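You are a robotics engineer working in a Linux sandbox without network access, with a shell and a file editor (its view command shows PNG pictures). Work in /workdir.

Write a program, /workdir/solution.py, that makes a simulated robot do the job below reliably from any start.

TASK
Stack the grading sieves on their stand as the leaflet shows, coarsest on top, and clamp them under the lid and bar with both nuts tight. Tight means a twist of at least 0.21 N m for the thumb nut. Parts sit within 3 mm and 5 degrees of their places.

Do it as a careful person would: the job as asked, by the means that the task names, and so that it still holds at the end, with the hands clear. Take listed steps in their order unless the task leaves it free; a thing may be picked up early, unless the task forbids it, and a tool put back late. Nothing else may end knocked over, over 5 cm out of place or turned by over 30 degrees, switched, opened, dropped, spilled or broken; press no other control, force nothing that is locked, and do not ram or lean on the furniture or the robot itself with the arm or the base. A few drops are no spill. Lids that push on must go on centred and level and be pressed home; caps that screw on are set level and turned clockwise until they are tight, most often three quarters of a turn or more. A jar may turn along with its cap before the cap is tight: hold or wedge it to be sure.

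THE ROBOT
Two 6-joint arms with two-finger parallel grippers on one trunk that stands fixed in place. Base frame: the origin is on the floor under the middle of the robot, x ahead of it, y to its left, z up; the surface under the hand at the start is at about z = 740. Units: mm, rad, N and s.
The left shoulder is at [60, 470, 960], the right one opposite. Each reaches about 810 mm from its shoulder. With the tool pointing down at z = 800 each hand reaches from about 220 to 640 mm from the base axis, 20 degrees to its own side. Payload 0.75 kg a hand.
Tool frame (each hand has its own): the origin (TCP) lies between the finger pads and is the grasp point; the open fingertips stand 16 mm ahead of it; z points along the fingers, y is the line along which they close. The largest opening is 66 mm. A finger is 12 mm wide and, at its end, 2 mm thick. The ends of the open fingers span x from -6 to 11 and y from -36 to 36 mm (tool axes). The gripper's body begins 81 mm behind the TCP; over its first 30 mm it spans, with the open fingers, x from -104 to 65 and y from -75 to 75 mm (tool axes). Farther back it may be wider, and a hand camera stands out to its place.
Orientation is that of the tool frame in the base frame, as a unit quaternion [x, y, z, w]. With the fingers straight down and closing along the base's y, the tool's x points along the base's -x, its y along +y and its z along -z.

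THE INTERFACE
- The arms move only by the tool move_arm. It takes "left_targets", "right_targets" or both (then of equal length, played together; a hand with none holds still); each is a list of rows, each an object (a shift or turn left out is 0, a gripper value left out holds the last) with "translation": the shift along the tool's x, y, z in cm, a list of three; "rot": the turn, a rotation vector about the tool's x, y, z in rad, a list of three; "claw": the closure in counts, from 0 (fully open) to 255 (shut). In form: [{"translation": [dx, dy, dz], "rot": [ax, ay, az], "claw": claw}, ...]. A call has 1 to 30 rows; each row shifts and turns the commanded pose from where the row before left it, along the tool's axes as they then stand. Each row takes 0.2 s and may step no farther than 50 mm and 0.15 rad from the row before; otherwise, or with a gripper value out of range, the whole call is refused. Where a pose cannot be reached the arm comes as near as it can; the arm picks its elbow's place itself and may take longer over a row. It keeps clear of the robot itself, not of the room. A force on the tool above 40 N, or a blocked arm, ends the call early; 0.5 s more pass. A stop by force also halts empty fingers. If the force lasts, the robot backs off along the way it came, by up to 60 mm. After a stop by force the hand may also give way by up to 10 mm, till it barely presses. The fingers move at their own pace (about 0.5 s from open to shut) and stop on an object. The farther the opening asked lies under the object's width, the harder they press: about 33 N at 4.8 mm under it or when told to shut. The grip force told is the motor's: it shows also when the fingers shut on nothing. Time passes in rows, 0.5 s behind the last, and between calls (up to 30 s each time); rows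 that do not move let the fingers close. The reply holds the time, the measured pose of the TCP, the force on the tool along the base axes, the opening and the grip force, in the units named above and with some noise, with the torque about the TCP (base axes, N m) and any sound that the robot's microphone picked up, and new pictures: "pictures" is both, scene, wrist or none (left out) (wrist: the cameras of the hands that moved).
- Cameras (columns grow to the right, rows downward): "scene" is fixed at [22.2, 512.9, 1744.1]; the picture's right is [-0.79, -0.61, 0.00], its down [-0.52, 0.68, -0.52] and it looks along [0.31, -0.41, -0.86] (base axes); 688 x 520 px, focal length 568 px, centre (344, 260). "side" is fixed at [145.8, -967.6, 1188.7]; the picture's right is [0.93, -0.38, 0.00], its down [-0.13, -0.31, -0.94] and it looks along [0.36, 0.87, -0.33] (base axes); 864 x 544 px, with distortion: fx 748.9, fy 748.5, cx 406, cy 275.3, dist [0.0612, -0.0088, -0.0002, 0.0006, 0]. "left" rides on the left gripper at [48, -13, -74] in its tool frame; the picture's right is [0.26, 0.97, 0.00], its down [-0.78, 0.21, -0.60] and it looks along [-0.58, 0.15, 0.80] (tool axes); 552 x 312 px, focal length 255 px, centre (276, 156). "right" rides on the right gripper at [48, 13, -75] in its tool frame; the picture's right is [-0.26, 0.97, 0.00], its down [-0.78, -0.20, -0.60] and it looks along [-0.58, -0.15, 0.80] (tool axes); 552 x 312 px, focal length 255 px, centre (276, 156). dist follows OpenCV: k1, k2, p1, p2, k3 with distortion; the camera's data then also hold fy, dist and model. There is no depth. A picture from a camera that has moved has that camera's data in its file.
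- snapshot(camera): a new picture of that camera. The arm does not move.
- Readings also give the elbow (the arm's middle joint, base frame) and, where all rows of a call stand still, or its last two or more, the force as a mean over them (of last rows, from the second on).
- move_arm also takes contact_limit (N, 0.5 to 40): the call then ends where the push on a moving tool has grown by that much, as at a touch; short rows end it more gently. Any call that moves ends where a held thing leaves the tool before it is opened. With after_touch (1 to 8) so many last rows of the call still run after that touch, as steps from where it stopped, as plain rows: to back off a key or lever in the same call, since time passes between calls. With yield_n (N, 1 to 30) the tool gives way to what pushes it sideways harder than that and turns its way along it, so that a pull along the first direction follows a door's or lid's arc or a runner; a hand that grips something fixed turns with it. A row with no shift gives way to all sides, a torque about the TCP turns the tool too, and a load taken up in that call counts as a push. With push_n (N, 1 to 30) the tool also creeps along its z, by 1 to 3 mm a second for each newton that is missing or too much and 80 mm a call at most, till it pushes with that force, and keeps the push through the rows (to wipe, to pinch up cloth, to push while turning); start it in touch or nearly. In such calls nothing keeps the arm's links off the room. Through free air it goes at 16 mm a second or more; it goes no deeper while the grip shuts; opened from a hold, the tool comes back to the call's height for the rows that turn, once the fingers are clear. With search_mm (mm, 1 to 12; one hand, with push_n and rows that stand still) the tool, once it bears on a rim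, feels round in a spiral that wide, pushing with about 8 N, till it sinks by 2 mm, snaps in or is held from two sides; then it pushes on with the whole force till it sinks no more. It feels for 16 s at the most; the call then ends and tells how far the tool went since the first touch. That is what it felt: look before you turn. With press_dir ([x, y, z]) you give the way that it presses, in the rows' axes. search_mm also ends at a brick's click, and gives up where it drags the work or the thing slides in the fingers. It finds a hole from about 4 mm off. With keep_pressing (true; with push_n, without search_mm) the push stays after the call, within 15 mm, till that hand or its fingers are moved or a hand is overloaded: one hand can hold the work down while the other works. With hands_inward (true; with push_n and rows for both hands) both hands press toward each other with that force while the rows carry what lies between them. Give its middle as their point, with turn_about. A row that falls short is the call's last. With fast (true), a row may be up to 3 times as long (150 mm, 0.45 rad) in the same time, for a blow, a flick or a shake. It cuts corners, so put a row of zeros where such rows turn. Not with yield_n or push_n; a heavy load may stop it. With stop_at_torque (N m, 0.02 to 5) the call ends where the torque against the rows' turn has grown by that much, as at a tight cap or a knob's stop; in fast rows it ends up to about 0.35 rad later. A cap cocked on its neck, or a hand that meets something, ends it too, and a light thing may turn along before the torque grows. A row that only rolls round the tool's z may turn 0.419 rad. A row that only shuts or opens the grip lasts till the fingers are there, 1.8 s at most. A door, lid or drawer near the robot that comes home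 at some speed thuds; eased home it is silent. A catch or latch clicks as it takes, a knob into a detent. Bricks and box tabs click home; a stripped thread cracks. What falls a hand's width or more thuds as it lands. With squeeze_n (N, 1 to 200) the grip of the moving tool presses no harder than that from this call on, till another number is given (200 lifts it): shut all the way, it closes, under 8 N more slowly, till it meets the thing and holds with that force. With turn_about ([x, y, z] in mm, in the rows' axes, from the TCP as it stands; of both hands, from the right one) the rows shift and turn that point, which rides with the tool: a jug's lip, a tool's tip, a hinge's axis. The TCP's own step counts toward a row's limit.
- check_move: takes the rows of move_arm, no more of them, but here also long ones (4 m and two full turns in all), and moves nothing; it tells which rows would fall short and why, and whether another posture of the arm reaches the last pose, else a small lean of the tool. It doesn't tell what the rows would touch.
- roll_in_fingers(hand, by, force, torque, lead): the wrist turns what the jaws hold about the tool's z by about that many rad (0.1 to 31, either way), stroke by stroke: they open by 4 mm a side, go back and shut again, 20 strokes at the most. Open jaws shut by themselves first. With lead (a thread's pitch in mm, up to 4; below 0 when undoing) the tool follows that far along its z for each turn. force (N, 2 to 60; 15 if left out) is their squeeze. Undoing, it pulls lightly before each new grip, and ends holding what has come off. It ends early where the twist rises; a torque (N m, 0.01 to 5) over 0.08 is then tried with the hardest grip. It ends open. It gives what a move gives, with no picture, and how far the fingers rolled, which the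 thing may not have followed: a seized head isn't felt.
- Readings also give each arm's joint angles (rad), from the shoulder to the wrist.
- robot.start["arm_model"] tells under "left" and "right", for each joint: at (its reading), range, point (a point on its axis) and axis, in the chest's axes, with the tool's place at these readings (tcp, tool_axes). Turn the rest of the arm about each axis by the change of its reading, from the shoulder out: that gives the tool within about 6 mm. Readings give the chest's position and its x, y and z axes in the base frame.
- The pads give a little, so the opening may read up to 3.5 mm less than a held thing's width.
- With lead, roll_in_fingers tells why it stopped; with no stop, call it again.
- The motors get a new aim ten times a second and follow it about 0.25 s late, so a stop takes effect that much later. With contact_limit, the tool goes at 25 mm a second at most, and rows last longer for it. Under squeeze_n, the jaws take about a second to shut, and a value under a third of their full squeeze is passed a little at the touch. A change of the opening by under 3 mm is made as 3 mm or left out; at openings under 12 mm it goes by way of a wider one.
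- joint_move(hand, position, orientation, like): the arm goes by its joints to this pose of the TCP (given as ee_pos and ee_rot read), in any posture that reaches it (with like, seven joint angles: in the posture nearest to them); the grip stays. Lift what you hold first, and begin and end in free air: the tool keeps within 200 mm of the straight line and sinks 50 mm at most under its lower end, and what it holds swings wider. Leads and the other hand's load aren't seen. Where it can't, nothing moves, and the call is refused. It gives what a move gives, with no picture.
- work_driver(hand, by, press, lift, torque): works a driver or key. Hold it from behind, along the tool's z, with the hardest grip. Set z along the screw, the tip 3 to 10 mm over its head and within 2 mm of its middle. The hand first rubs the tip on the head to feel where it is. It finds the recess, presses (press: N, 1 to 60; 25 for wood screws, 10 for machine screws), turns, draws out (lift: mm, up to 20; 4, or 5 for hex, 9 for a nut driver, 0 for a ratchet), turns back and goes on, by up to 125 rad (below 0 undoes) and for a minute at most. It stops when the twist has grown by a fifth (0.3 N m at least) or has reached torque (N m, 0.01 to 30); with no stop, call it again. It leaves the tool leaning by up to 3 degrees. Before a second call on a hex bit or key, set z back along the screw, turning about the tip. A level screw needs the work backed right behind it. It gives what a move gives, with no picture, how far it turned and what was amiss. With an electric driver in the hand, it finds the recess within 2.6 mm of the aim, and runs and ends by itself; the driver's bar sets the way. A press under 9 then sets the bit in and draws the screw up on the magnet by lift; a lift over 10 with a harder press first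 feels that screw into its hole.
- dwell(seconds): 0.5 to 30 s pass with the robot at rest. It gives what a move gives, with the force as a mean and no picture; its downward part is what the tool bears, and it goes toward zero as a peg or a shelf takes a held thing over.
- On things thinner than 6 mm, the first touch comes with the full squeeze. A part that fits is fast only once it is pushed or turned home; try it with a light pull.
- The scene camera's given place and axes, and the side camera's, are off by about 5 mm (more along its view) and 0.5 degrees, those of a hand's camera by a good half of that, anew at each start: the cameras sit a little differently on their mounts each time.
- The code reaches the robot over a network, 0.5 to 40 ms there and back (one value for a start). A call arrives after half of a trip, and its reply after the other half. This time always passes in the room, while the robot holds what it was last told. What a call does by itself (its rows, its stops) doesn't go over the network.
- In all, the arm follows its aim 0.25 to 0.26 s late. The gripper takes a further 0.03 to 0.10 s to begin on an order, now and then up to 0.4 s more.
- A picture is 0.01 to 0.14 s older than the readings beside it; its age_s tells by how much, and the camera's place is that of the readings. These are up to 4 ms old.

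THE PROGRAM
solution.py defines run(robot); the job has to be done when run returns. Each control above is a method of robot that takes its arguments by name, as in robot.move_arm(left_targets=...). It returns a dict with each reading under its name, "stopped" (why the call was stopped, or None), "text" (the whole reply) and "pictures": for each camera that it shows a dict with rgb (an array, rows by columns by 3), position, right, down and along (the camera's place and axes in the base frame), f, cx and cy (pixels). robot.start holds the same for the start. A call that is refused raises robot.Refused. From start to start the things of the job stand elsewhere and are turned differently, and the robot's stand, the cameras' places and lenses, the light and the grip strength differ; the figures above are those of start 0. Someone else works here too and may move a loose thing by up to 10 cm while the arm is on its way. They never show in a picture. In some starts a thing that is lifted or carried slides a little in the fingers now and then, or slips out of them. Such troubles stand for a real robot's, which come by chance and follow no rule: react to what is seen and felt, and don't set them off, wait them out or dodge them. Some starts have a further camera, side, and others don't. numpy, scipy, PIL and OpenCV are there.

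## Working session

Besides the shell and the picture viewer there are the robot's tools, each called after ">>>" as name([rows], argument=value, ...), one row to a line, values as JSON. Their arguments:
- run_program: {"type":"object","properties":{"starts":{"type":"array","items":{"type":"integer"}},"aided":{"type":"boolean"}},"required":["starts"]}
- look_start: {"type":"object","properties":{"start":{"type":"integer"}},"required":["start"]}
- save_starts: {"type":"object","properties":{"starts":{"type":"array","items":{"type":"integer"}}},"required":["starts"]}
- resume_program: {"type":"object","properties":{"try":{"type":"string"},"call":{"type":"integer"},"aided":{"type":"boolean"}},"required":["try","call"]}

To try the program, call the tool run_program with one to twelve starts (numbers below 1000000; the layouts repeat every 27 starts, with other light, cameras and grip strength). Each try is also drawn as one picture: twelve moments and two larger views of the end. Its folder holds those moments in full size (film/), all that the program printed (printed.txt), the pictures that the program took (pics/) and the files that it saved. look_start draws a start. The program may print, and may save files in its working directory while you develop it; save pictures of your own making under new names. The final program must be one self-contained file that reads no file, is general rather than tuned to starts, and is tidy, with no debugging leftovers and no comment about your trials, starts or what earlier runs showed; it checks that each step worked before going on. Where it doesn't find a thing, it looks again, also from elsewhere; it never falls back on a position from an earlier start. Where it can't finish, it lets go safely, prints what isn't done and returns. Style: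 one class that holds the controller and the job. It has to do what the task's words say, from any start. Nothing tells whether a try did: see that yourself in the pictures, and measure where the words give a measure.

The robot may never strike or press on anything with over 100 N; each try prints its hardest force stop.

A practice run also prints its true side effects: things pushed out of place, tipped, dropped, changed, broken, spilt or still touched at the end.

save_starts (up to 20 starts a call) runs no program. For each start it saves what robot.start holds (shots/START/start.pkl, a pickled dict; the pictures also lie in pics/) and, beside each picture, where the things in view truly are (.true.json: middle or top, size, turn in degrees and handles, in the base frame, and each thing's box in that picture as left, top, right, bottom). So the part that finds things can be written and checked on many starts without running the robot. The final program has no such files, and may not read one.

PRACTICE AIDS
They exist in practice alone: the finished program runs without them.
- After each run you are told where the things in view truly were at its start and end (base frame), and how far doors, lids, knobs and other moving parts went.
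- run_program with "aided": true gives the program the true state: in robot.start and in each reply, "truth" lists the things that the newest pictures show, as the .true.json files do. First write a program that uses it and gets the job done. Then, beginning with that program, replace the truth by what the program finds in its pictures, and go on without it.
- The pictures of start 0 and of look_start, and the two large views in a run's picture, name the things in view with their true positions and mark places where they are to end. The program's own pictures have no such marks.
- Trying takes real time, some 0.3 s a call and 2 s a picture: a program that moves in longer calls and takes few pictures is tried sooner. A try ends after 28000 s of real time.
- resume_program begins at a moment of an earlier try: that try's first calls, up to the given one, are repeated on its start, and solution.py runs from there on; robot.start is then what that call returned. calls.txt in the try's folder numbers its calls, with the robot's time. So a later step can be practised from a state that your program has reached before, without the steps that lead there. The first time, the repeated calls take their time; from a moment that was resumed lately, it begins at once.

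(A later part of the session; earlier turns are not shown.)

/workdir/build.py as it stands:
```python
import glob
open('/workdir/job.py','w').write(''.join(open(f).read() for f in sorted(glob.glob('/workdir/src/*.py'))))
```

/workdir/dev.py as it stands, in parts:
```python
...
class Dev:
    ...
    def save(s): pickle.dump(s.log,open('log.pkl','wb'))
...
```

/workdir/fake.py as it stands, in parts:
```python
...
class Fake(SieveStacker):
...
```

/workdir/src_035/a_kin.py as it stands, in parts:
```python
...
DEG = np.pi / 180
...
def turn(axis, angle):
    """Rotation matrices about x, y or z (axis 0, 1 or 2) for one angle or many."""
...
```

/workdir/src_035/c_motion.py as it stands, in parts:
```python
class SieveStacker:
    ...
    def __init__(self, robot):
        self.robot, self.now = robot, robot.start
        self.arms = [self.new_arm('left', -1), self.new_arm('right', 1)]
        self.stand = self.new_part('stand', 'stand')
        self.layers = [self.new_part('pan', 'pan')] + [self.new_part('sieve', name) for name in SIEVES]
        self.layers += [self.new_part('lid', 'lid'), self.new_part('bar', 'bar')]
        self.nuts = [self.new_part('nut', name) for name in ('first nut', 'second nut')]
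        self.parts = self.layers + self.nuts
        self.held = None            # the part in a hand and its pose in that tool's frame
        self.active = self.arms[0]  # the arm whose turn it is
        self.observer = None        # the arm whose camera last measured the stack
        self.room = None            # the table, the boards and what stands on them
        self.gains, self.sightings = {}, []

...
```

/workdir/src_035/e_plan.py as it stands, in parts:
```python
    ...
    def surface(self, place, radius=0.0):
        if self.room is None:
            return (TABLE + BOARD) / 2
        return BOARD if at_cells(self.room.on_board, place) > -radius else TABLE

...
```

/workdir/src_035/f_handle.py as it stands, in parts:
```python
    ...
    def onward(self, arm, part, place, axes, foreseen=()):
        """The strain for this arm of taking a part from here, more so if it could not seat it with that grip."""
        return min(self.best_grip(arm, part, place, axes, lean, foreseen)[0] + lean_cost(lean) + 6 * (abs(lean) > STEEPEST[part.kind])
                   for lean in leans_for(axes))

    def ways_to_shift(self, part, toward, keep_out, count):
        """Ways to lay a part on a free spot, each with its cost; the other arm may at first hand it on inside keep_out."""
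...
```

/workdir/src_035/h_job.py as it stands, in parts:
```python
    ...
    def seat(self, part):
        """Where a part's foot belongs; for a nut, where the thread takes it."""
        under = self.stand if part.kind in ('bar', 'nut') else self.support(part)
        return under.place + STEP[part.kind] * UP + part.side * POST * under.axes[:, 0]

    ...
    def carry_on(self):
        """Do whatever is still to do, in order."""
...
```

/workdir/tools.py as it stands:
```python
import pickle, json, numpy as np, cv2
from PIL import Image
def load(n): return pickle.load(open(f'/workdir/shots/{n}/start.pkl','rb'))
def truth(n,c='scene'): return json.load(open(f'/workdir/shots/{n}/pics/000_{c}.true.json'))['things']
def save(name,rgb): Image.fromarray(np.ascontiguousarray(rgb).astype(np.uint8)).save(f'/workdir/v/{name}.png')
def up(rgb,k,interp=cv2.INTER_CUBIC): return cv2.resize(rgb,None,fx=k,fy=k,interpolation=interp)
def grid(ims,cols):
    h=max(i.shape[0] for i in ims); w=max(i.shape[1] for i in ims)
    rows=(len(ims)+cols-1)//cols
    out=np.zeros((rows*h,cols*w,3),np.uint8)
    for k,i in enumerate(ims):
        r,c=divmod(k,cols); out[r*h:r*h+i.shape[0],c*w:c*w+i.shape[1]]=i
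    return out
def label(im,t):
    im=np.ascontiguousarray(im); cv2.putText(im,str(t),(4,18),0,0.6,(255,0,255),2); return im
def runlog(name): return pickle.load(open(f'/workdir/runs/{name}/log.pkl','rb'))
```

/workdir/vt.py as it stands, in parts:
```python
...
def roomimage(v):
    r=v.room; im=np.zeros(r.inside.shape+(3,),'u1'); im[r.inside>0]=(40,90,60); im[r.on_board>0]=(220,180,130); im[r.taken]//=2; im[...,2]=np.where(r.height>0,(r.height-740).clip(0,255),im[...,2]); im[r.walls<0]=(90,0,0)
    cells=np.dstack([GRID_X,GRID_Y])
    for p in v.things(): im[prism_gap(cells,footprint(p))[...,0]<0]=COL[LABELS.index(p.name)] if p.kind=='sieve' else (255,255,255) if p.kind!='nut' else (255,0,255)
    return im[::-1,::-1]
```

View /workdir/runs/035_start250/film.png

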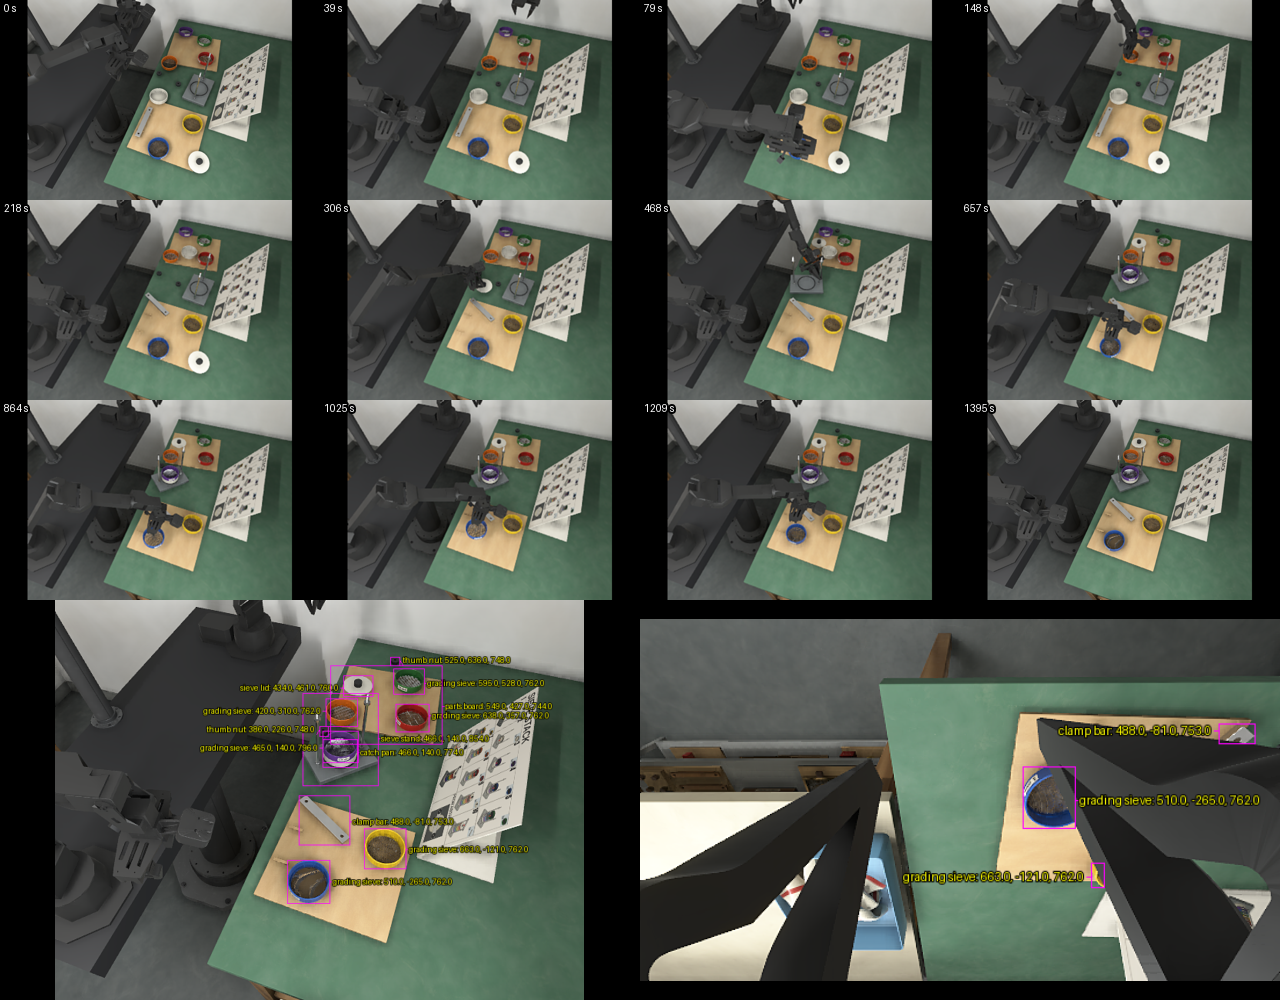

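```bash
cd /workdir; ls runs/035_start250 runs/035_start250/film; ls runs/035_start250/pics | wc -l; cat fake.py; cat src/g_stand.py
```

```text
runs/035_start250:
calls.txt
film
film.png
pics
printed.txt
solution.py

runs/035_start250/film:
00_0s.png
01_39s.png
02_79s.png
03_148s.png
04_218s.png
05_306s.png
06_468s.png
07_657s.png
08_864s.png
09_1025s.png
10_1209s.png
11_1395s.png
378
"kinematic dry run of the planner on saved rooms: python fake.py [-v] layout[:seed] ...  (seed>0 shifts the room and shuffles the parts)"
from vt import *
import pickle,sys
VERB='-v' in sys.argv
class Fake(SieveStacker):
    def __init__(s,lay,seed=0):
        s.__dict__.update(pickle.load(open('/workdir/v/room_%d.pkl'%lay if lay<27 else sorted(__import__('glob').glob('/workdir/runs/0[2-9]*_start%d/state_46.pkl'%lay))[-1],'rb'))); s.now={'left_ft_force':[0,0,0],'right_ft_force':[0,0,0]}; s.log=[]; s.rng=np.random.default_rng([lay,seed]); s.worst=99; s.t=0; s.sightings=[]; s.seed=seed
        for p in s.parts+[s.stand]: p.relays=0; p.lost=False
        for a in s.arms: a.q=s.posture(a,15,250,1040); a.w=66; a.parked=True; a.unsure=False
        r=s.room; r.bare=np.minimum(np.where(r.bare<r.inside,r.bare,999),np.minimum(r.inside+OVERHANG,-r.on_board))
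        if seed: s.perturb()
    def perturb(s):
        r=s.rng; yaw=r.uniform(-4,4)*DEG; R=turn(2,yaw); c=s.stand.place*[1,1,0]
        d=np.array([np.clip(c[0]+r.uniform(-30,30),440,650)-c[0],r.uniform(-40,40),0])
        if s.seed>=200: d,R=0*d,np.eye(3)
        P=np.dstack([GRID_X,GRID_Y,0*GRID_X]); Q=(P-c-d)@R+c
        for k,v in vars(s.room).items(): setattr(s.room,k,at_cells(v,Q))
        for p in s.things(): p.place=R@(p.place-c)+c+d; p.axes=R@p.axes
        rounds=s.layers[:8]; pl=[p.place for p in rounds]
        if 200>s.seed>=100:
            for p,k in zip(rounds,r.permutation(8)): p.place=pl[k]
        for n in range(230):
            p=s.parts[r.integers(11)]; q=p.place+(r.uniform(30,100) if n>=30 else r.uniform(0,25))*level(r.uniform(0,7)); pts=q+hull(p)@p.axes.T
            if p.kind!='bar' and prism_gap(pts,s.obstacles(but=[p])).min()>8 and at_cells(s.room.inside,pts).min()>5 and not at_cells(s.room.taken,pts).any():
                p.place=np.r_[q[:2],s.surface(q)]
                if n>=30: break
    def reading(s,a): return a.q-a.error[:6]
    def opening(s,a): return a.w
    def resume(s,a): pass
    def relax(s,a): pass
    def move(s,a,path,step=0,**k):
        for q in path:
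            if q is None: raise RuntimeError('cannot reach '+' '.join(f.name for f in __import__('traceback').extract_stack()[-5:-1]))
            if step<=20 and abs(q-a.q).max()>.5: s.log.append('JUMP%.1f:%s'%(abs(q-a.q).max(),'/'.join(f.name for f in __import__('traceback').extract_stack()[-4:-1])))
            s.t+=np.linalg.norm(forward(a,q)[0]-forward(a,a.q)[0])/(5*step or 200); a.q=q
        s.t+=1.5; a.parked=False; return True
    def drive(s,*a,**k): return True
    def settle(s,a,place,axes,*r,**k): s.t+=3; return s.move(a,[inverse(a,place,axes,a.q[3])])
    def sway(s,*a): pass
    def feel(s,a,w): s.move(a,[inverse(a,*s.tool_for(s.seat(s.held.part),s.held_pose().axes))])
    def roll(s,a,angle,pace,**k): s.t+=4; return not (k and pace<0.25)
    def set_fingers(s,a,w,sq=0): s.t+=2; a.w=w or 28; return a.w
    def look(s,a): tcp,tool=s.pose(a); s.t+=1; return SimpleNamespace(tcp=tcp,tool=tool,arm=a)
    def sight(s,view,part,guess,*a,**k): return SimpleNamespace(place=guess.place+s.rng.normal(size=3)*[.4,.4,0],axes=guess.axes,share=.8,match=.8)
    def hunt(s,views,part,*a): return s.sight(None,part,part)
    def centre_camera(s,a,nut): nut.place=nut.place-6*UP
    def pull(s,p):
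        SieveStacker.pull(s,p); s.stand.place=s.stand.place+s.rng.normal(size=3)*[5,5,0]; s.stand.axes=s.stand.axes@turn(2,s.rng.normal()*.07); s.log.append('pull'+p.arm.name[0])
    def draw_stand(s):
        SieveStacker.draw_stand(s); s.log.append('STAND%s/%d(%d)'%(np.int32(s.stand.place[:2]),heading(s.stand.axes[:,0])/DEG,s.overreach(s.stand.place,heading(s.stand.axes[:,0]))+NUT_REACH))
    def take(s,part,plan):
        s.log.append('%s:%s%d/%.0f'%(part.name[:3],plan.arm.name[0],round(plan.lean/DEG),plan.strain)); SieveStacker.take(s,part,plan)
    def set_down(s,place,axes): s.log[-1]+='>%d,%d'%tuple(place[:2]); SieveStacker.set_down(s,place,axes)
    def attempt(s,step):
        if getattr(s,'n',0)>1: raise SystemError
        r=SieveStacker.attempt(step); s.n=getattr(s,'n',0)+bool(r)
        if r and not hasattr(s,'pic'): s.pic=roomimage(s)
        return r
if __name__=='__main__':
  for arg in [a for a in sys.argv[1:] if a!='-v']:
    lay,seed=(list(map(int,arg.split(':')))+[0])[:2]
    t=time.process_time(); f=Fake(lay,seed); msg=[]; first=roomimage(f)
    if VERB:
        try: f.carry_on()
        finally: save('a',grid([first,roomimage(f)],2)); print(*f.log)
    else:
        import io,contextlib; o=io.StringIO()
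        with contextlib.redirect_stdout(o):
            try: f.work()
            except SystemError: print('Not done')
        msg=[l for l in o.getvalue().split('\n') if l and 'stacked' not in l]
        if msg: save('f_%d_%d'%(lay,seed),label(grid([first,f.pic],2),arg))
    print(arg,'FAIL' if any('Not done' in m for m in msg) else 'hiccup' if msg else 'ok',*[l for l in dict.fromkeys(f.log) if not __import__('re').match(r'...:.[012]*/[012]$',l)],'| %ds cpu%d'%(f.t,time.process_time()-t),*dict.fromkeys(m[:90] for m in msg),flush=True)

    # ----- drawing the stand within reach -----

    def overreach(self, place, yaw):
        """How far the worse post lies beyond where an upright hand can turn its nut."""
        posts = [place + side * POST * turn(2, yaw)[..., 0] for side in (1, -1)]
        return np.max([np.min([apart(post.T, arm.shoulder).T for arm in self.arms], 0) for post in posts], 0) - NUT_REACH

    def awkwardness(self, place, yaw):
        """The cost of leaving the stand at this pose: its posts barely in reach, its middle out of an arm's, or an overhang."""
        reaches = np.array([apart(place.T, arm.shoulder).T for arm in self.arms])
        beyond = (self.overreach(place, yaw) + 35).clip(0)
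        cost = 0.25 * beyond ** 2 / (1 + beyond / 60) + 25 * (8 - self.margin(self.room.inside, place, yaw)).clip(0)
        return cost + (3 * (reaches - 590)).clip(0, 250).sum(0) + 3 * (reaches.min(0) - 580).clip(0)

    @staticmethod
    def margin(distances, place, yaw):
        """The least value of a plan view along the edge of the stand's base at this pose."""
        edge = place[..., None, :] + rectangle(BASE)[::3, 0] @ np.swapaxes(turn(2, yaw), -1, -2)
        return at_cells(distances, edge).min(-1)

    def pinch_pose(self, arm, post, skew, back=0.0):
        """The tool's pose for pinching a post low enough not to tip the stand."""
        bearing = heading(post - arm.shoulder) + skew
        return post * [1, 1, 0] + (TABLE + 76) * UP + (4 - back) * level(bearing), pointing(bearing, 63 * DEG)

    def pulls_after(self, last, least):
        """Every straight pull on either post that can follow another and keeps the base on the bare table."""
        for side in (1, -1):
            out = side * level(last.yaws[-1])
            ways = turn(2, np.arange(-105, 106, 15) * DEG) @ out
            paths = last.places[-1] + POST * out + np.arange(0, 241, 12)[:, None, None] * ways
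            places, yaws = towed(last.places[-1] - PIVOT * out, paths, side)
            free = np.logical_and.accumulate(self.margin(self.room.bare, places, yaws) > least)
            done, awkward = self.overreach(places, yaws) < -3, self.awkwardness(places, yaws)
            for step, way in np.argwhere(free):
                if step > 1:
                    effort = last.effort + 80 + 6 * step
                    yield SimpleNamespace(
                        side=side, path=paths[:step + 1, way], places=places[:step + 1, way], yaws=yaws[:step + 1, way],
                        before=last, effort=effort, done=done[step, way], cost=effort + awkward[step, way])

    def choose_pinch(self, pull):
        """Settle which arm makes a pull and from which side it comes; False if none can."""
        rated = []
        for arm in self.arms:
            for skew in np.array([0, 25, -25]) * DEG:
                strain = abs(skew)
                for step, back in ((0, 55), (0, 0), (len(pull.path) // 2, 0), (-1, 0), (-1, 55)):
                    other = prism(2 * pull.places[step] - pull.path[step], TABLE + STUD, 20)
                    if np.isfinite(strain):
                        strain += self.strain(arm, *self.pinch_pose(arm, pull.path[step], skew, back), [other], 52, -1.5)
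                rated.append((strain, arm, skew))
        strain, pull.arm, pull.skew = min(rated, key=lambda rating: rating[0])
        return strain < 12

    def plan_pulls(self):
        """The fewest and shortest pulls that bring both posts well within reach."""
        place, yaw = self.stand.place * [1, 1, 0], heading(self.stand.axes[:, 0])
        least = min(self.margin(self.room.bare, place, yaw) - 4, 8)
        beam = [SimpleNamespace(places=[place], yaws=[yaw], effort=0, before=None, cost=self.awkwardness(place, yaw))]
        best = beam[0] if self.overreach(place, yaw) < 0 else None
        for _ in range(4):
            pulls = sorted((pull for last in beam for pull in self.pulls_after(last, least)), key=lambda pull: pull.cost)
            beam, tried = [], set()
            for pull in pulls:
                better = pull.done and (best is None or pull.cost < best.cost)
                promising = len(beam) < 25 and (best is None or pull.effort < best.cost)
                cell = (*pull.places[-1] // 20, pull.yaws[-1] // 0.25, pull.side, pull.done)
                if (better or promising) and cell not in tried and self.choose_pinch(pull):
                    best, beam = pull if better else best, beam + [pull]
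                tried.add(cell)
        if best is None:
            raise RuntimeError('there is no room to draw the stand nearer')
        pulls = []
        while best.before:
            pulls, best = [best] + pulls, best.before
        return pulls

    def see_stand(self, arm):
        """Measure the stand's pose with this hand's camera."""
        self.take_turn(arm)
        self.set_fingers(arm, 66)
        view = self.look_at(arm, self.stand.place)
        fit = self.sight(view, self.stand, self.stand, (10, 10, 2, 0.005, 0.005, 0.12), 0.45) or self.hunt([view], self.stand, 40, 0.35)
        if fit:
            self.stand.place, self.stand.axes = fit.place, fit.axes
        else:
            self.find(self.stand)

    def pinched(self, arm):
        """Where the post stands that this hand pinches."""
        tcp, tool = self.pose(arm)
        return (tcp - 4 * level(heading(tool[:, 2]))) * [1, 1, 0]

    def pull(self, pull):
        """Pinch a post and lead it along its path, aiming ahead by as much as the soft arm trails."""
        arm, post = pull.arm, self.posts()[pull.side < 0]
        self.set_fingers(arm, 52)
        self.go(arm, *self.pinch_pose(arm, post, pull.skew, 55))
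        self.settle(arm, *self.pinch_pose(arm, post, pull.skew, 45), 4.0, 4.0)
        self.slide(arm, *self.pinch_pose(arm, post, pull.skew))
        self.settle(arm, *self.pinch_pose(arm, post, pull.skew), 3.0, 3.0)
        if self.set_fingers(arm, 0) > 3:
            lead, trail = np.zeros(3), [pull.path[0]]
            for post in [*pull.path[3:-1:3]] + [pull.path[-1]] * 4:
                moved = self.move(arm, [inverse(arm, *self.pinch_pose(arm, post + lead, pull.skew))], 10.0)
                trail += list(np.linspace(trail[-1], self.pinched(arm), 4)[1:])
                lead = lead + 0.8 * (post - trail[-1])
                lead = unit(lead) * min(np.linalg.norm(lead), 55)
                strained = np.linalg.norm(self.now[arm.name + '_ft_force']) > 30
                if not moved or strained or self.opening(arm) < 3 or apart(trail[-1], pull.path[-1]) < 5:
                    break
            self.relax(arm)
            places, yaws = towed(pull.places[0] - pull.side * PIVOT * level(pull.yaws[0]), trail, pull.side)
            self.stand.place, self.stand.axes = places[-1] + TABLE * UP, turn(2, yaws[-1])
        self.set_fingers(arm, 52)
        self.slide(arm, *self.pinch_pose(arm, self.pose(arm)[0], pull.skew, 55))

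    def stud_for(self, nut, place, yaw):
        """The side of the stud that a nut goes on, with the stand at this pose."""
        other = self.nuts[nut is self.nuts[0]]
        if other.seated:
            return -other.side
        pairs = [(part, k) for part, k in ((nut, 1), (other, -1)) if part.place is not None]
        return min((1, -1), key=lambda side: sum(
            apart(part.place, self.nearest_arm(place + k * side * POST * level(yaw)).shoulder) ** 2 for part, k in pairs))

    def seating_arm(self, part, place, yaw):
        """The arm that will most likely seat a part, with the stand at this pose."""
        if part.kind == 'nut':
            return self.nearest_arm(place + self.stud_for(part, place, yaw) * POST * level(yaw))
        arm = self.nearest_arm(part.place)
        return arm if apart(place, arm.shoulder) < 635 else self.nearest_arm(place)

    def make_way(self, pulls):
        """Move one part that is in the stand's way, or that the stand and its stack would cut off; False if there is none."""
        place, yaw = (pulls[-1].places[-1], pulls[-1].yaws[-1]) if pulls else (self.stand.place, heading(self.stand.axes[:, 0]))
        swept = [prism(at, 0, 14, BASE, turned) for pull in pulls for at, turned in zip(pull.places, pull.yaws)]
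        keep_out, moves = swept + tower(place, yaw), []
        for part in self.things()[1:]:
            arm = self.seating_arm(part, place, yaw)
            in_way = prism_gap(part.place + hull(part) @ part.axes.T, swept).min(initial=99) < 0
            across = arm is not self.nearest_arm(part.place) and apart(part.place, arm.shoulder) > 580
            hemmed = apart(part.place, place) < 230 and all(
                self.onward(other, part, part.place, part.axes, tower(place, yaw)) > 20 for other in self.arms)
            if in_way or hemmed and part.relays < 3 or pulls and across and part.kind in ('lid', 'bar', 'nut') and part.relays < 2:
                moves.append(((part.kind == 'nut', not in_way, part.place[0]), part, arm, in_way))
        for _, part, arm, in_way in sorted(moves, key=lambda move: move[0]):
            if self.shift(part, arm, keep_out, np.inf if in_way else 50):
                return True
        if any(move[3] for move in moves):
            raise RuntimeError('a part cannot be moved out of the way of the stand')
        return False

    def draw_stand(self):
        """Clear the way, and draw the stand to where both nuts can be turned."""
        for _ in range(8):
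            pulls = self.plan_pulls()
            for _ in range(20):
                if not self.make_way(pulls):
                    break
            else:
                raise RuntimeError('the way for the stand does not come clear')
            if not pulls:
                return
            before = self.stand.place
            self.see_stand(pulls[0].arm)
            if apart(before, self.stand.place) < 10:
                self.pull(pulls[0])
                self.see_stand(pulls[0].arm)
        if self.overreach(self.stand.place, heading(self.stand.axes[:, 0])) > 0:
            raise RuntimeError('the stand does not come within reach')
```

```bash
cd /workdir; cat src/e_plan.py
```

```text
    # ----- the room -----

    def map_room(self, views):
        """Work out the table top, the boards on it, and the height of what stands there besides the parts."""
        (table, board), seen = self.plan_view(views, (TABLE + BOARD) / 2, [['table'], ['board']])
        cells = np.dstack([GRID_X, GRID_Y])
        bare = table + board > 0.5
        tops = patches(table > 0.6, 60000)
        if not tops:
            raise RuntimeError('the table is not in view')
        inside = -prism_gap(cells, bounds(np.any(tops, 0)))[..., 0]
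        boards = [bounds(patch) for patch in patches((board > 0.5) & (inside > 0), 15000)]
        on_board = -prism_gap(cells, boards).min(-1, initial=999)
        known = prism_gap(cells, [footprint(part) for part in self.things()]).min(-1) < 25
        strange = ndimage.binary_opening((seen > 0) & ~bare & ~known & (inside > 10), iterations=6)
        # The leaflet rises from its front edge; so may anything else that hides the table.
        depth = np.zeros(GRID_X.shape)
        for row in range(1, len(depth)):
            depth[row] = (depth[row - 1] + CELL) * strange[row]
        front = GRID_X[inside > 0].min()
        self.room = SimpleNamespace(
            inside=inside, on_board=on_board, taken=strange | (seen == 0),
            bare=np.minimum(np.minimum(inside + OVERHANG, -on_board), ndimage.distance_transform_edt(~strange) * CELL),
            height=ndimage.maximum_filter(np.where(strange, TABLE + np.minimum(1.7 * depth + 10, 270), 0), 11),
            walls=np.where(GRID_X > front + 150, inside, inside[int((front + 150 - GRID_X[0, 0]) / CELL)]))
        bar = self.layers[-1]
        if bar.place is not None:
            self.room.taken |= prism_gap(cells, footprint(bar))[..., 0] < 10

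    def surface(self, place, radius=0.0):
        if self.room is None:
            return (TABLE + BOARD) / 2
        return BOARD if at_cells(self.room.on_board, place) > -radius else TABLE

    def things(self):
        """All that rests at a known place."""
        return [part for part in [self.stand] + self.parts
                if part.place is not None and not (self.held and self.held.part is part)]

    def posts(self, stand=None):
        stand = stand or self.stand
        return [stand.place + side * POST * stand.axes[:, 0] for side in (1, -1)]

    def on_stand(self, place):
        return self.stand.place is not None and prism_gap(place, footprint(self.stand))[0] < 0

    def obstacles(self, but=()):
        prisms = [footprint(part) for part in self.things() if not any(part is other for other in but)]
        if self.stand.place is not None:
            prisms += [prism(post, TABLE + top, radius) for post in self.posts() for top, radius in ((COLLAR, 7), (STUD, 4))]
        return prisms

    def gaps(self, arm, joints, prisms, width, carried=None):
        """For each row of joint angles, the gap between the arm, with what it carries, and each obstacle."""
        balls = hand_balls(arm, width)
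        if carried:
            load = part_balls(carried.part)
            balls = np.vstack([balls, np.column_stack([carried.place + load[:, :3] @ carried.axes.T, load[:, 3]])])
        tcp, tool, pivots, _ = links(arm, np.atleast_2d(joints))
        points = tcp[:, None] + balls[:, :3] @ tool.transpose(0, 2, 1)
        forearm = pivots[3][:, None] + np.linspace(0.2, 1, 5)[:, None] * (pivots[2] - pivots[3])[:, None]
        points, radii = np.hstack([points, forearm]), np.r_[balls[:, 3], [35] * 5]
        prisms = np.array(prisms + [prism((0, 0), CART[2], 0, CART)])
        beside, above = prism_gap(points, prisms), points[..., 2:] - prisms[:, 2]
        gaps = np.hypot(np.maximum(beside, 0), np.maximum(above, 0)) + np.minimum(np.maximum(beside, above), 0)
        ground = points[..., 2] - BOARD
        ground[:, :4] += 25
        gaps = [gaps, ground]
        if self.room:
            gaps += [points[..., 2] - at_cells(self.room.height, points), at_cells(self.room.walls, points) - 10]
        return (np.dstack(gaps) - radii[:, None]).min(1)

    # ----- planning -----

    @staticmethod
    def lifted(arm, joints, height, back=0):
        """The same tool axes at least this high, drawn in toward the shoulder by back, or as near to that as suits the arm."""
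        place, axes = forward(arm, joints)
        inward = unit((arm.shoulder - place) * [1, 1, 0])
        place = place + max(height - place[2], 0) * UP
        options = (inverse(arm, place + (back + more) * inward, axes) for more in np.r_[0:161:20, -20:-241:-20])
        return next((option for option in options if option is not None and option[1] > -0.45 and option[2] > 0.5), joints)

    def travel(self, arm, goal):
        """Go to these joint angles by the shortest of a few ways that keeps well clear of everything, and a load over the table."""
        if goal is None:
            raise RuntimeError(f'the {arm.name} arm cannot reach that far')
        self.resume(arm)
        unseen = prism((0, 0), TABLE + STUD if self.stand.place is None else BOARD + RIM, 2000)
        start, prisms = self.joints(arm), self.obstacles() + [unseen]
        carried = self.held if self.held and self.held.arm is arm else None
        ways = [[goal]]
        for height in (850, 910, 1030, 1070):
            for back in (0, 90, 180) + ((45, -45, -90) if carried else ()):
                first, last = ([self.lifted(arm, end, height, b) for b in (0, back)] for end in (start, goal))
                ways += [first + last[::-1] + [goal], [first[1], last[1], goal]]
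        rated = []
        for way in ways:
            joints = np.vstack([np.linspace(a, b, int(abs(b - a).max() / 0.05) + 2) for a, b in zip([start] + way, way)])
            gaps = self.gaps(arm, joints, prisms, self.opening(arm), carried)
            tcps, tools = forward(arm, joints)
            steps = np.r_[0, np.linalg.norm(np.diff(tcps, axis=0), axis=1)]
            run = np.c_[steps.cumsum()]
            brink = (60 - at_cells(self.room.inside, tcps + tools @ carried.place)).clip(0, 80) if carried else 0 * steps
            wanted = np.minimum(np.minimum(gaps[0] + 0.2 * run, gaps[-1] + 0.2 * (run[-1] - run)), 32)
            blocked = (gaps < np.minimum(gaps[0], gaps[-1]).clip(None, 0) - 3).any()
            rated.append((blocked, steps @ (1 + brink / 15) + 60 * (wanted - gaps).max(), way))
        blocked, _, way = min(rated, key=lambda rating: rating[:2])
        if blocked:
            raise RuntimeError(f'the {arm.name} arm has no clear way')
        if not self.move(arm, way, 28.0 if carried else 42.0):
            raise RuntimeError(f'the {arm.name} arm met something on its way')

    def go(self, arm, place, axes):
        self.travel(arm, inverse(arm, place, axes))

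    def strain(self, arm, place, axes, prisms, width, least_pitch=0.2):
        """How awkward a tool pose is for the arm; infinite where it cannot be taken safely."""
        joints = inverse(arm, place, axes)
        if joints is None or (abs(joints - MIDWAY) > SWING - 0.07).any():
            return np.inf
        if joints[2] < 0.55 or abs(joints[3]) > 1.3 or joints[4] < least_pitch:
            return np.inf
        gap = self.gaps(arm, joints, prisms, width).min()
        stretch, straight = max(0.0, 0.9 - joints[2]), max(0.0, 0.45 - abs(joints[4]))
        twist = max(0.0, abs(joints[5]) - 2.0) + max(0.0, abs(joints[3]) - 0.8)
        return np.inf if gap < 3 else 15 * stretch ** 2 + 6 * straight + 2 * twist + max(0.0, 20 - gap) / 8

    @staticmethod
    def pad(arm, part):
        """The point of a part that lies between the pads: a sieve's wall, the bar beside the lid's knob."""
        return np.array({'lid': (0, 0, KNOB_TOP - 5.5), 'bar': (-16, 0, 9.5), 'nut': (0, 0, 11.5)}.get(
            part.kind, (0, arm.sign * 47.6, RIM - 7)))

    def grip_pose(self, arm, part, place, axes, lean):
        """The tool's pose when it holds a part that has this pose."""
        tool = axes @ pointing(0, lean)
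        return place + axes @ self.pad(arm, part) - 8 * tool[:, 2], tool

    def scrape(self, part, place, axes, tcp, tool):
        """By how much the fingertips come too near the table or a board in gripping a part at this pose."""
        half, lowest = OPENING[part.kind] / 2 + 2, (place + hull(part) @ axes.T)[:, 2].min()
        tips = tcp + np.array([(x, y, 16) for x in (-6, 6) for y in (-half, -half / 2, half / 2, half)]) @ tool.T
        floor = min((self.surface(place, margin) for margin in (-12, 12)), key=lambda height: abs(height - lowest))
        ground = np.where(at_cells(self.room.on_board, tips) > -5, BOARD, TABLE) + min(lowest - floor, 4)
        return max((ground + 3.5 - tips[:, 2]).max(), 0)

    def way_out(self, arm, place):
        """The level way clear of the stand for a hand at this place: between the posts, if it is below their tips."""
        inward, across = unit((arm.shoulder - place) * [1, 1, 0]), self.stand.axes[:, 1]
        if place[2] > TABLE + STUD + 25:
            return inward
        return across * np.sign(across @ (place - self.stand.place) + 20 * np.sign(across @ inward))

    def best_grip(self, arm, part, place, axes, lean, foreseen=()):
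        """The least strain of holding a part at this pose and on the way there, with the part's axes for it."""
        stacked = self.on_stand(place)
        prisms = self.obstacles(but=[part] + [other for other in self.layers if other.seated and stacked]) + list(foreseen)
        spacing = 180 if part.kind == 'bar' or part.kind == 'lid' and stacked else 15
        rated = []
        for spun in axes @ turn(2, np.arange(0, 360, spacing) * DEG):
            tcp, tool = self.grip_pose(arm, part, place, spun, lean)
            over = tcp + (DEPTH[part.kind] + 30 if stacked else 50) * UP
            before = over + 85 * self.way_out(arm, over) if stacked else tcp - 80 * tool[:, 2]
            scrape = self.scrape(part, place, spun, tcp, tool)
            strain, tcp = 1.5 * max(scrape - 3, 0) if scrape < 9 else np.inf, tcp + scrape * UP
            for point, weight in ((tcp, 1), (over, 0.7), (before, 0.3)):
                if np.isfinite(strain):
                    strain += weight * self.strain(arm, point, tool, prisms, OPENING[part.kind])
            rated.append((strain, spun))
        return min(rated, key=lambda rating: rating[0])

    def plan(self, part, place, axes, arms, steepest=np.inf):
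        """The easiest way for one arm to take a part and set it at this pose without a new grip, or None."""
        plans = []
        for arm in arms:
            for lean in leans_for(part.axes)[abs(LEANS) < steepest]:
                taking, taken = self.best_grip(arm, part, part.place, part.axes, lean)
                if np.isfinite(taking):
                    setting, spun = self.best_grip(arm, part, place, axes, lean)
                    strain = taking + 1.5 * setting + lean_cost(lean)
                    plans.append(SimpleNamespace(arm=arm, lean=lean, taken=taken, axes=spun, strain=strain))
        return min((plan for plan in plans if np.isfinite(plan.strain)), key=lambda plan: plan.strain, default=None)
```

```bash
cd /workdir; export OMP_NUM_THREADS=1; python fake.py 7; head -c 600 runs/035_start250/calls.txt; echo; grep -n "left the tool" runs/035_start250/calls.txt | cut -c1-300; awk 'NR>=45 && NR<=135' runs/035_start250/calls.txt | cut -c1-110 | awk 'NR%3==0'; cat vt.py | head -60
```

```text
7 ok ora:l0/0>414,310 pan:l0/0>516,382 bar:r0/0>444,-56 bar:l20/4>444,478 lid:r42/7>444,76 lid:l0/0>576,646 fir:l-10/1>390,652 sec:l0/1>378,226 pulll STAND[463 152]/47(523) blu:r0/0>498,-62 blu:l-30/5 yel:r30/2>498,-62 yel:l30/2 fir:l-10/1 sec:l-10/1 | 1854s cpu51
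1 3.0 s move_arm
2 5.7 s move_arm
3 6.4 s joint_move
4 8.9 s move_arm
5 9.7 s move_arm
6 11.5 s move_arm
7 12.2 s move_arm
8 14.0 s move_arm
9 14.7 s move_arm
10 16.9 s move_arm
11 17.6 s move_arm
12 20.6 s move_arm
13 21.3 s move_arm
14 24.3 s move_arm
15 25.1 s move_arm
16 30.1 s move_arm
17 30.8 s move_arm
18 34.0 s move_arm
19 34.7 s move_arm
20 39.5 s move_arm
21 40.2 s move_arm
22 42.0 s move_arm
23 42.7 s move_arm
24 45.1 s move_arm
25 45.9 s joint_move
26 48.8 s move_arm
27 49.5 s move_arm
28 51.3 s move_arm
29 52.0 s move_arm
30 53.8 s move_arm
31 54.5 s move_arm
32 56.8 s move_arm
33
47 114.9 s move_arm
50 119.5 s move_arm
53 122.6 s move_arm
56 125.4 s move_arm
59 128.7 s move_arm
62 131.7 s move_arm
65 136.2 s move_arm
68 147.9 s move_arm
71 155.8 s move_arm
74 158.5 s move_arm
77 161.9 s move_arm
80 169.7 s move_arm
83 174.8 s move_arm
86 184.0 s move_arm
89 188.6 s move_arm
92 191.6 s move_arm
95 194.3 s move_arm
98 197.7 s move_arm
101 205.3 s move_arm
104 209.3 s move_arm
107 218.7 s move_arm
110 223.9 s move_arm
113 227.3 s move_arm
116 229.8 s move_arm
119 232.0 s move_arm
122 235.5 s move_arm
125 239.0 s joint_move
128 245.7 s move_arm
131 250.7 s move_arm
134 260.2 s move_arm
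"vision test bench"
import rec, tools, time, sys
from tools import save, grid, label, up
exec(open('/workdir/build.py').read()); exec(compile(open('/workdir/job.py').read(),'/workdir/job.py','exec')); np.set_printoptions(suppress=True,precision=1,linewidth=200)
V=lambda start: SieveStacker(SimpleNamespace(start=start))
COL=np.array([[40,90,60],[220,180,130],[128,128,128],[150,60,200],[40,80,230],[0,220,0],[240,220,0],[255,130,0],[230,0,0]],'u1')
def views_of(run):
    L=rec.read(run); v=V(L[0][2]); out=[]
    for n,k,r in L:
        if 'left_width' in r: v.now=r
        for c in r['pictures']:
            if c!='side': w=v.develop(r,c); w.name=c; out.append(w)
    T={(t['name'],tuple(t['centre'])):t for n,k,r in L for t in r.get('truth',[])}
    return v,out,list(T.values())
def overlay(v,view,part,pose,im,k,col=(255,0,255)):
    for t,o in outlines(part,pose.axes.T@(view.eye-pose.place)):
        for u in (v.project(view,o[:,0]@pose.axes.T+pose.place)[0]+.5)*k-.5:
            if abs(u).max()<5000: cv2.circle(im,tuple(int(round(a)) for a in u),0 if k<2 else 1,col,-1)
HALF=dict(sieve=14.5,pan=14.5,lid=12.5,bar=5,nut=8,stand=114.5)
def error(T,part):
    if part.place is None: return None
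    c=part.place+HALF[part.kind]*(part.axes[:,2] if part.kind!='stand' else UP)
    T=[t for t in T if t['name'].split()[-1]==part.kind]
    if not T: return None
    t=min(T,key=lambda t:apart(t['centre'],c)); return c-t['centre'],t
def roomimage(v):
    r=v.room; im=np.zeros(r.inside.shape+(3,),'u1'); im[r.inside>0]=(40,90,60); im[r.on_board>0]=(220,180,130); im[r.taken]//=2; im[...,2]=np.where(r.height>0,(r.height-740).clip(0,255),im[...,2]); im[r.walls<0]=(90,0,0)
    cells=np.dstack([GRID_X,GRID_Y])
    for p in v.things(): im[prism_gap(cells,footprint(p))[...,0]<0]=COL[LABELS.index(p.name)] if p.kind=='sieve' else (255,255,255) if p.kind!='nut' else (255,0,255)
    return im[::-1,::-1]
```

```bash
cd /workdir; export OMP_NUM_THREADS=1; cat > t74.py <<'E'
from fake import *
def put(p,x,y,f,yaw=0): p.place=np.array([x,y,0.]); p.place[2]=f.surface(p.place); p.axes=turn(2,yaw*DEG)
def state(late):
    f=Fake(7); P={p.name:p for p in f.parts}
    put(P['orange'],420,310,f); put(P['bar'],488,-81,f,150); P['bar'].relays=1; put(P['pan'],516,382,f)
    if late:
        put(P['lid'],434,461,f); put(P['first nut'],525,636,f); put(P['second nut'],386,226,f)
        f.stand.place=np.array([466,140,740.]); f.stand.axes=turn(2,-137*DEG)
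        for p in f.layers[:2]: p.place=f.seat(p); p.seated=True
    return f,P
if __name__=='__main__':
  for late in (0,1):
    f,P=state(late); t=time.process_time()
    for name in ('bar','blue'):
        W=sorted(f.ways_to_shift(P[name],f.arms[0],[],8),key=lambda w:w[0])[:4]
        print(name,[f.onward(a,P[name],P[name].place,P[name].axes) for a in f.arms],[(round(w[0],1),w[1],w[2].arm.name,round(w[2].strain,1)) for w in W])
    save('r%d'%late,roomimage(f))
    try: f.carry_on()
    except Exception as e: print('!!',repr(e))
    print(*f.log,time.process_time()-t)
E
python t74.py; grep -n "def rests" -A12 src/b_shapes.py; grep -n "def tower" -A8 src/b_shapes.py;  grep -n "def footprint" -A14 src/b_shapes.py; grep -n "def prism(" -A8 src/b_shapes.py; grep -n "def lean_cost" -A5 src/b_shapes.py
```

```text
bar [np.float64(13.329718340465355), np.float64(0.15245449601473476)] [(np.float64(2.2), array([456., -56., 748.]), 'right', np.float64(0.2)), (np.float64(2.2), array([444., -56., 748.]), 'right', np.float64(0.2)), (np.float64(3.0), array([414.,  58., 740.]), 'right', np.float64(2.2)), (np.float64(3.3), array([444.,  28., 740.]), 'right', np.float64(1.8))]
blue [np.float64(inf), np.float64(0.0)] [(np.float64(1.2), array([402.,  40., 740.]), 'right', np.float64(0.0)), (np.float64(1.6), array([438.,  40., 740.]), 'right', np.float64(0.8)), (np.float64(1.9), array([474.,  34., 740.]), 'right', np.float64(1.0)), (np.float64(2.3), array([402.,  76., 740.]), 'right', np.float64(1.0))]
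!! IndexError('index -9223372036854775808 is out of bounds for axis 0 with size 284')
bar:l42/13 17.402936351
bar [np.float64(13.329718340465355), np.float64(0.15245449601473476)] [(np.float64(2.2), array([444., -56., 748.]), 'right', np.float64(0.2)), (np.float64(3.6), array([456., -62., 748.]), 'right', np.float64(0.2)), (np.float64(4.5), array([480., -56., 748.]), 'right', np.float64(1.1)), (np.float64(14.4), array([510., 352., 748.]), 'left', np.float64(13.3))]
blue [np.float64(inf), np.float64(0.0)] [(np.float64(50.1), array([ 504., -254.,  748.]), 'right', np.float64(0.0)), (np.float64(50.1), array([ 540., -236.,  748.]), 'right', np.float64(0.0)), (np.float64(50.2), array([ 504., -218.,  748.]), 'right', np.float64(0.0)), (np.float64(50.2), array([ 576., -206.,  748.]), 'right', np.float64(0.0))]
!! RuntimeError('no arm can bring the blue to its place')
blu:r0/0>540,-272 blu:r0/0>534,-308 blu:r0/0>540,-272 blu:r0/0>540,-236 77.10566230199998
249:def rests(part):
250-    """The ways to lay a part down, as yaw, rise and axes: flat, but an overturned nut first on its rim."""
251-    if part.kind == 'nut' and tilt(part.axes) > OVERTURNED:
252-        return [(0.0, NUT_RADIUS * UP, turn(2, yaw) @ turn(1, np.pi / 2)) for yaw in np.arange(0, 360, 45) * DEG]
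253-    return [(yaw, 0 * UP, turn(2, yaw)) for yaw in np.arange(0, 180, 30 if part.kind == 'bar' else 180) * DEG]
254-
255-
256-def towed(pivot, path, side):
257-    """The stand's places and yaws as one post is led along a path (or along many) and the pivot trails it."""
258-    ways = []
259-    for post in path:
260-        ways.append(unit(post - pivot))
261-        pivot = post - (POST + PIVOT) * ways[-1]
290:def tower(place, yaw):
291-    """The finished stack on a stand with this pose, as obstacles with some room to spare."""
292-    return [prism(place, TABLE + BASE[2], 8, BASE, yaw), prism(place, TABLE + COLLAR, RADIUS + 8),
293-            prism(place, TABLE + STUD, 20, (POST, 0), yaw)]
294-
295-
296-def at_cells(image, points):
297-    """A plan view's values under these points."""
298-    rows = np.clip(np.rint((points[..., 0] - GRID_X[0, 0]) / CELL), 0, image.shape[0] - 1).astype(int)
280:def footprint(part):
281-    yaw = heading(part.axes[:, 0])
282-    if part.kind in ('stand', 'bar'):
283-        size = BASE if part.kind == 'stand' else BAR
284-        return prism(part.place, part.place[2] + size[2], 0, size, yaw)
285-    radius, height = (NUT_RADIUS, NUT_TOP) if part.kind == 'nut' else (RADIUS, RIM)
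286-    top = part.place[2] + max(height * part.axes[2, 2], 0) + radius * np.sin(tilt(part.axes))
287-    return prism(part.place + height / 2 * part.axes[:, 2], top, radius + 1)
288-
289-
290-def tower(place, yaw):
291-    """The finished stack on a stand with this pose, as obstacles with some room to spare."""
292-    return [prism(place, TABLE + BASE[2], 8, BASE, yaw), prism(place, TABLE + COLLAR, RADIUS + 8),
293-            prism(place, TABLE + STUD, 20, (POST, 0), yaw)]
294-
266:def prism(place, top, radius, size=(0, 0), yaw=0.0):
267-    """An upright obstacle: a rectangle of this half size, widened all round by the radius."""
268-    return [place[0], place[1], top, radius, size[0], size[1], yaw]
269-
270-
271-def prism_gap(points, prisms):
272-    """The level distance from each point to each prism, below zero inside."""
273-    x, y, _, radius, half_x, half_y, yaw = np.asarray(prisms, float).reshape(-1, 7).T
274-    dx, dy = points[..., :1] - x, points[..., 1:2] - y
244:def lean_cost(lean):
245-    lean = abs(wrap(lean, np.pi))
246-    return 3 * lean + 20 * max(lean - 0.55, 0)
247-
248-
249-def rests(part):/workdir/job.py:124: RuntimeWarning: invalid value encountered in divide
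  return from_vector(axis / np.linalg.norm(axis) * np.arctan2(np.linalg.norm(axis), axes[:, 2] @ direction)) @ axes
/workdir/job.py:426: RuntimeWarning: invalid value encountered in cast
  rows = np.clip(np.rint((points[..., 0] - GRID_X[0, 0]) / CELL), 0, image.shape[0] - 1).astype(int)
/workdir/job.py:427: RuntimeWarning: invalid value encountered in cast
  columns = np.clip(np.rint((points[..., 1] - GRID_Y[0, 0]) / CELL), 0, image.shape[1] - 1).astype(int)
```

```bash
cd /workdir; export OMP_NUM_THREADS=1; ls runs/035_start250/pics | sed -n 1,400p | grep png | tr '\n' ' ' | cut -c1-1500; echo; sed -n 118,126p job.py; python - <<'E'
import glob,cv2,numpy as np,os
from tools import *
F=[f for f in sorted(glob.glob('runs/035_start250/pics/*.png'))]
F=F[32:72]
ims=[label(cv2.resize(cv2.imread(f)[...,::-1].copy(),(331,187)),os.path.basename(f)[:-4]) for f in F]
save('a',grid(ims,5))
E
```

```text
000_left.png 000_right.png 000_scene.png 000_side.png 006_left.png 009_left.png 011_left.png 014_left.png 016_left.png 019_left.png 022_left.png 024_left.png 027_left.png 029_left.png 034_right.png 037_right.png 039_right.png 042_right.png 044_right.png 047_right.png 050_right.png 052_right.png 055_right.png 057_right.png 058_scene.png 064_left.png 067_left.png 075_left.png 077_left.png 083_left.png 087_left.png 090_left.png 096_left.png 099_left.png 104_left.png 110_right.png 112_right.png 119_right.png 121_right.png 127_right.png 133_left.png 135_left.png 146_left.png 156_right.png 160_right.png 162_right.png 171_right.png 173_right.png 180_right.png 183_right.png 186_right.png 193_right.png 195_right.png 201_right.png 207_left.png 209_left.png 215_left.png 218_left.png 223_left.png 226_left.png 229_left.png 235_left.png 237_left.png 243_left.png 246_left.png 248_left.png 258_left.png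 260_left.png 267_left.png 271_left.png 294_left.png 297_left.png 315_left.png 320_left.png 324_left.png 326_left.png 334_left.png 337_left.png 340_left.png 344_left.png 347_left.png 353_left.png 358_left.png 360_left.png 366_left.png 368_left.png 372_left.png 375_left.png 379_left.png 386_right.png 388_right.png 396_right.png 398_right.png 403_right.png 407_right.png 409_right.png 417_right.png 419_right.png 424_right.png 428_right.png 430_right.png 437_right.png 439_right.png 444_right.png 448_right.png 450_right.png 458_right.png 460_right.png 467_right.png 472_right.png 474_right.png 480_ri

    return np.array(picture['position'], float), u @ v


def swung(axes, direction):
    """These axes after the least turn that lays their z along a direction."""
    axis = np.cross(axes[:, 2], direction) + 1e-9 * axes[:, 0]
    return from_vector(axis / np.linalg.norm(axis) * np.arctan2(np.linalg.norm(axis), axes[:, 2] @ direction)) @ axes
```

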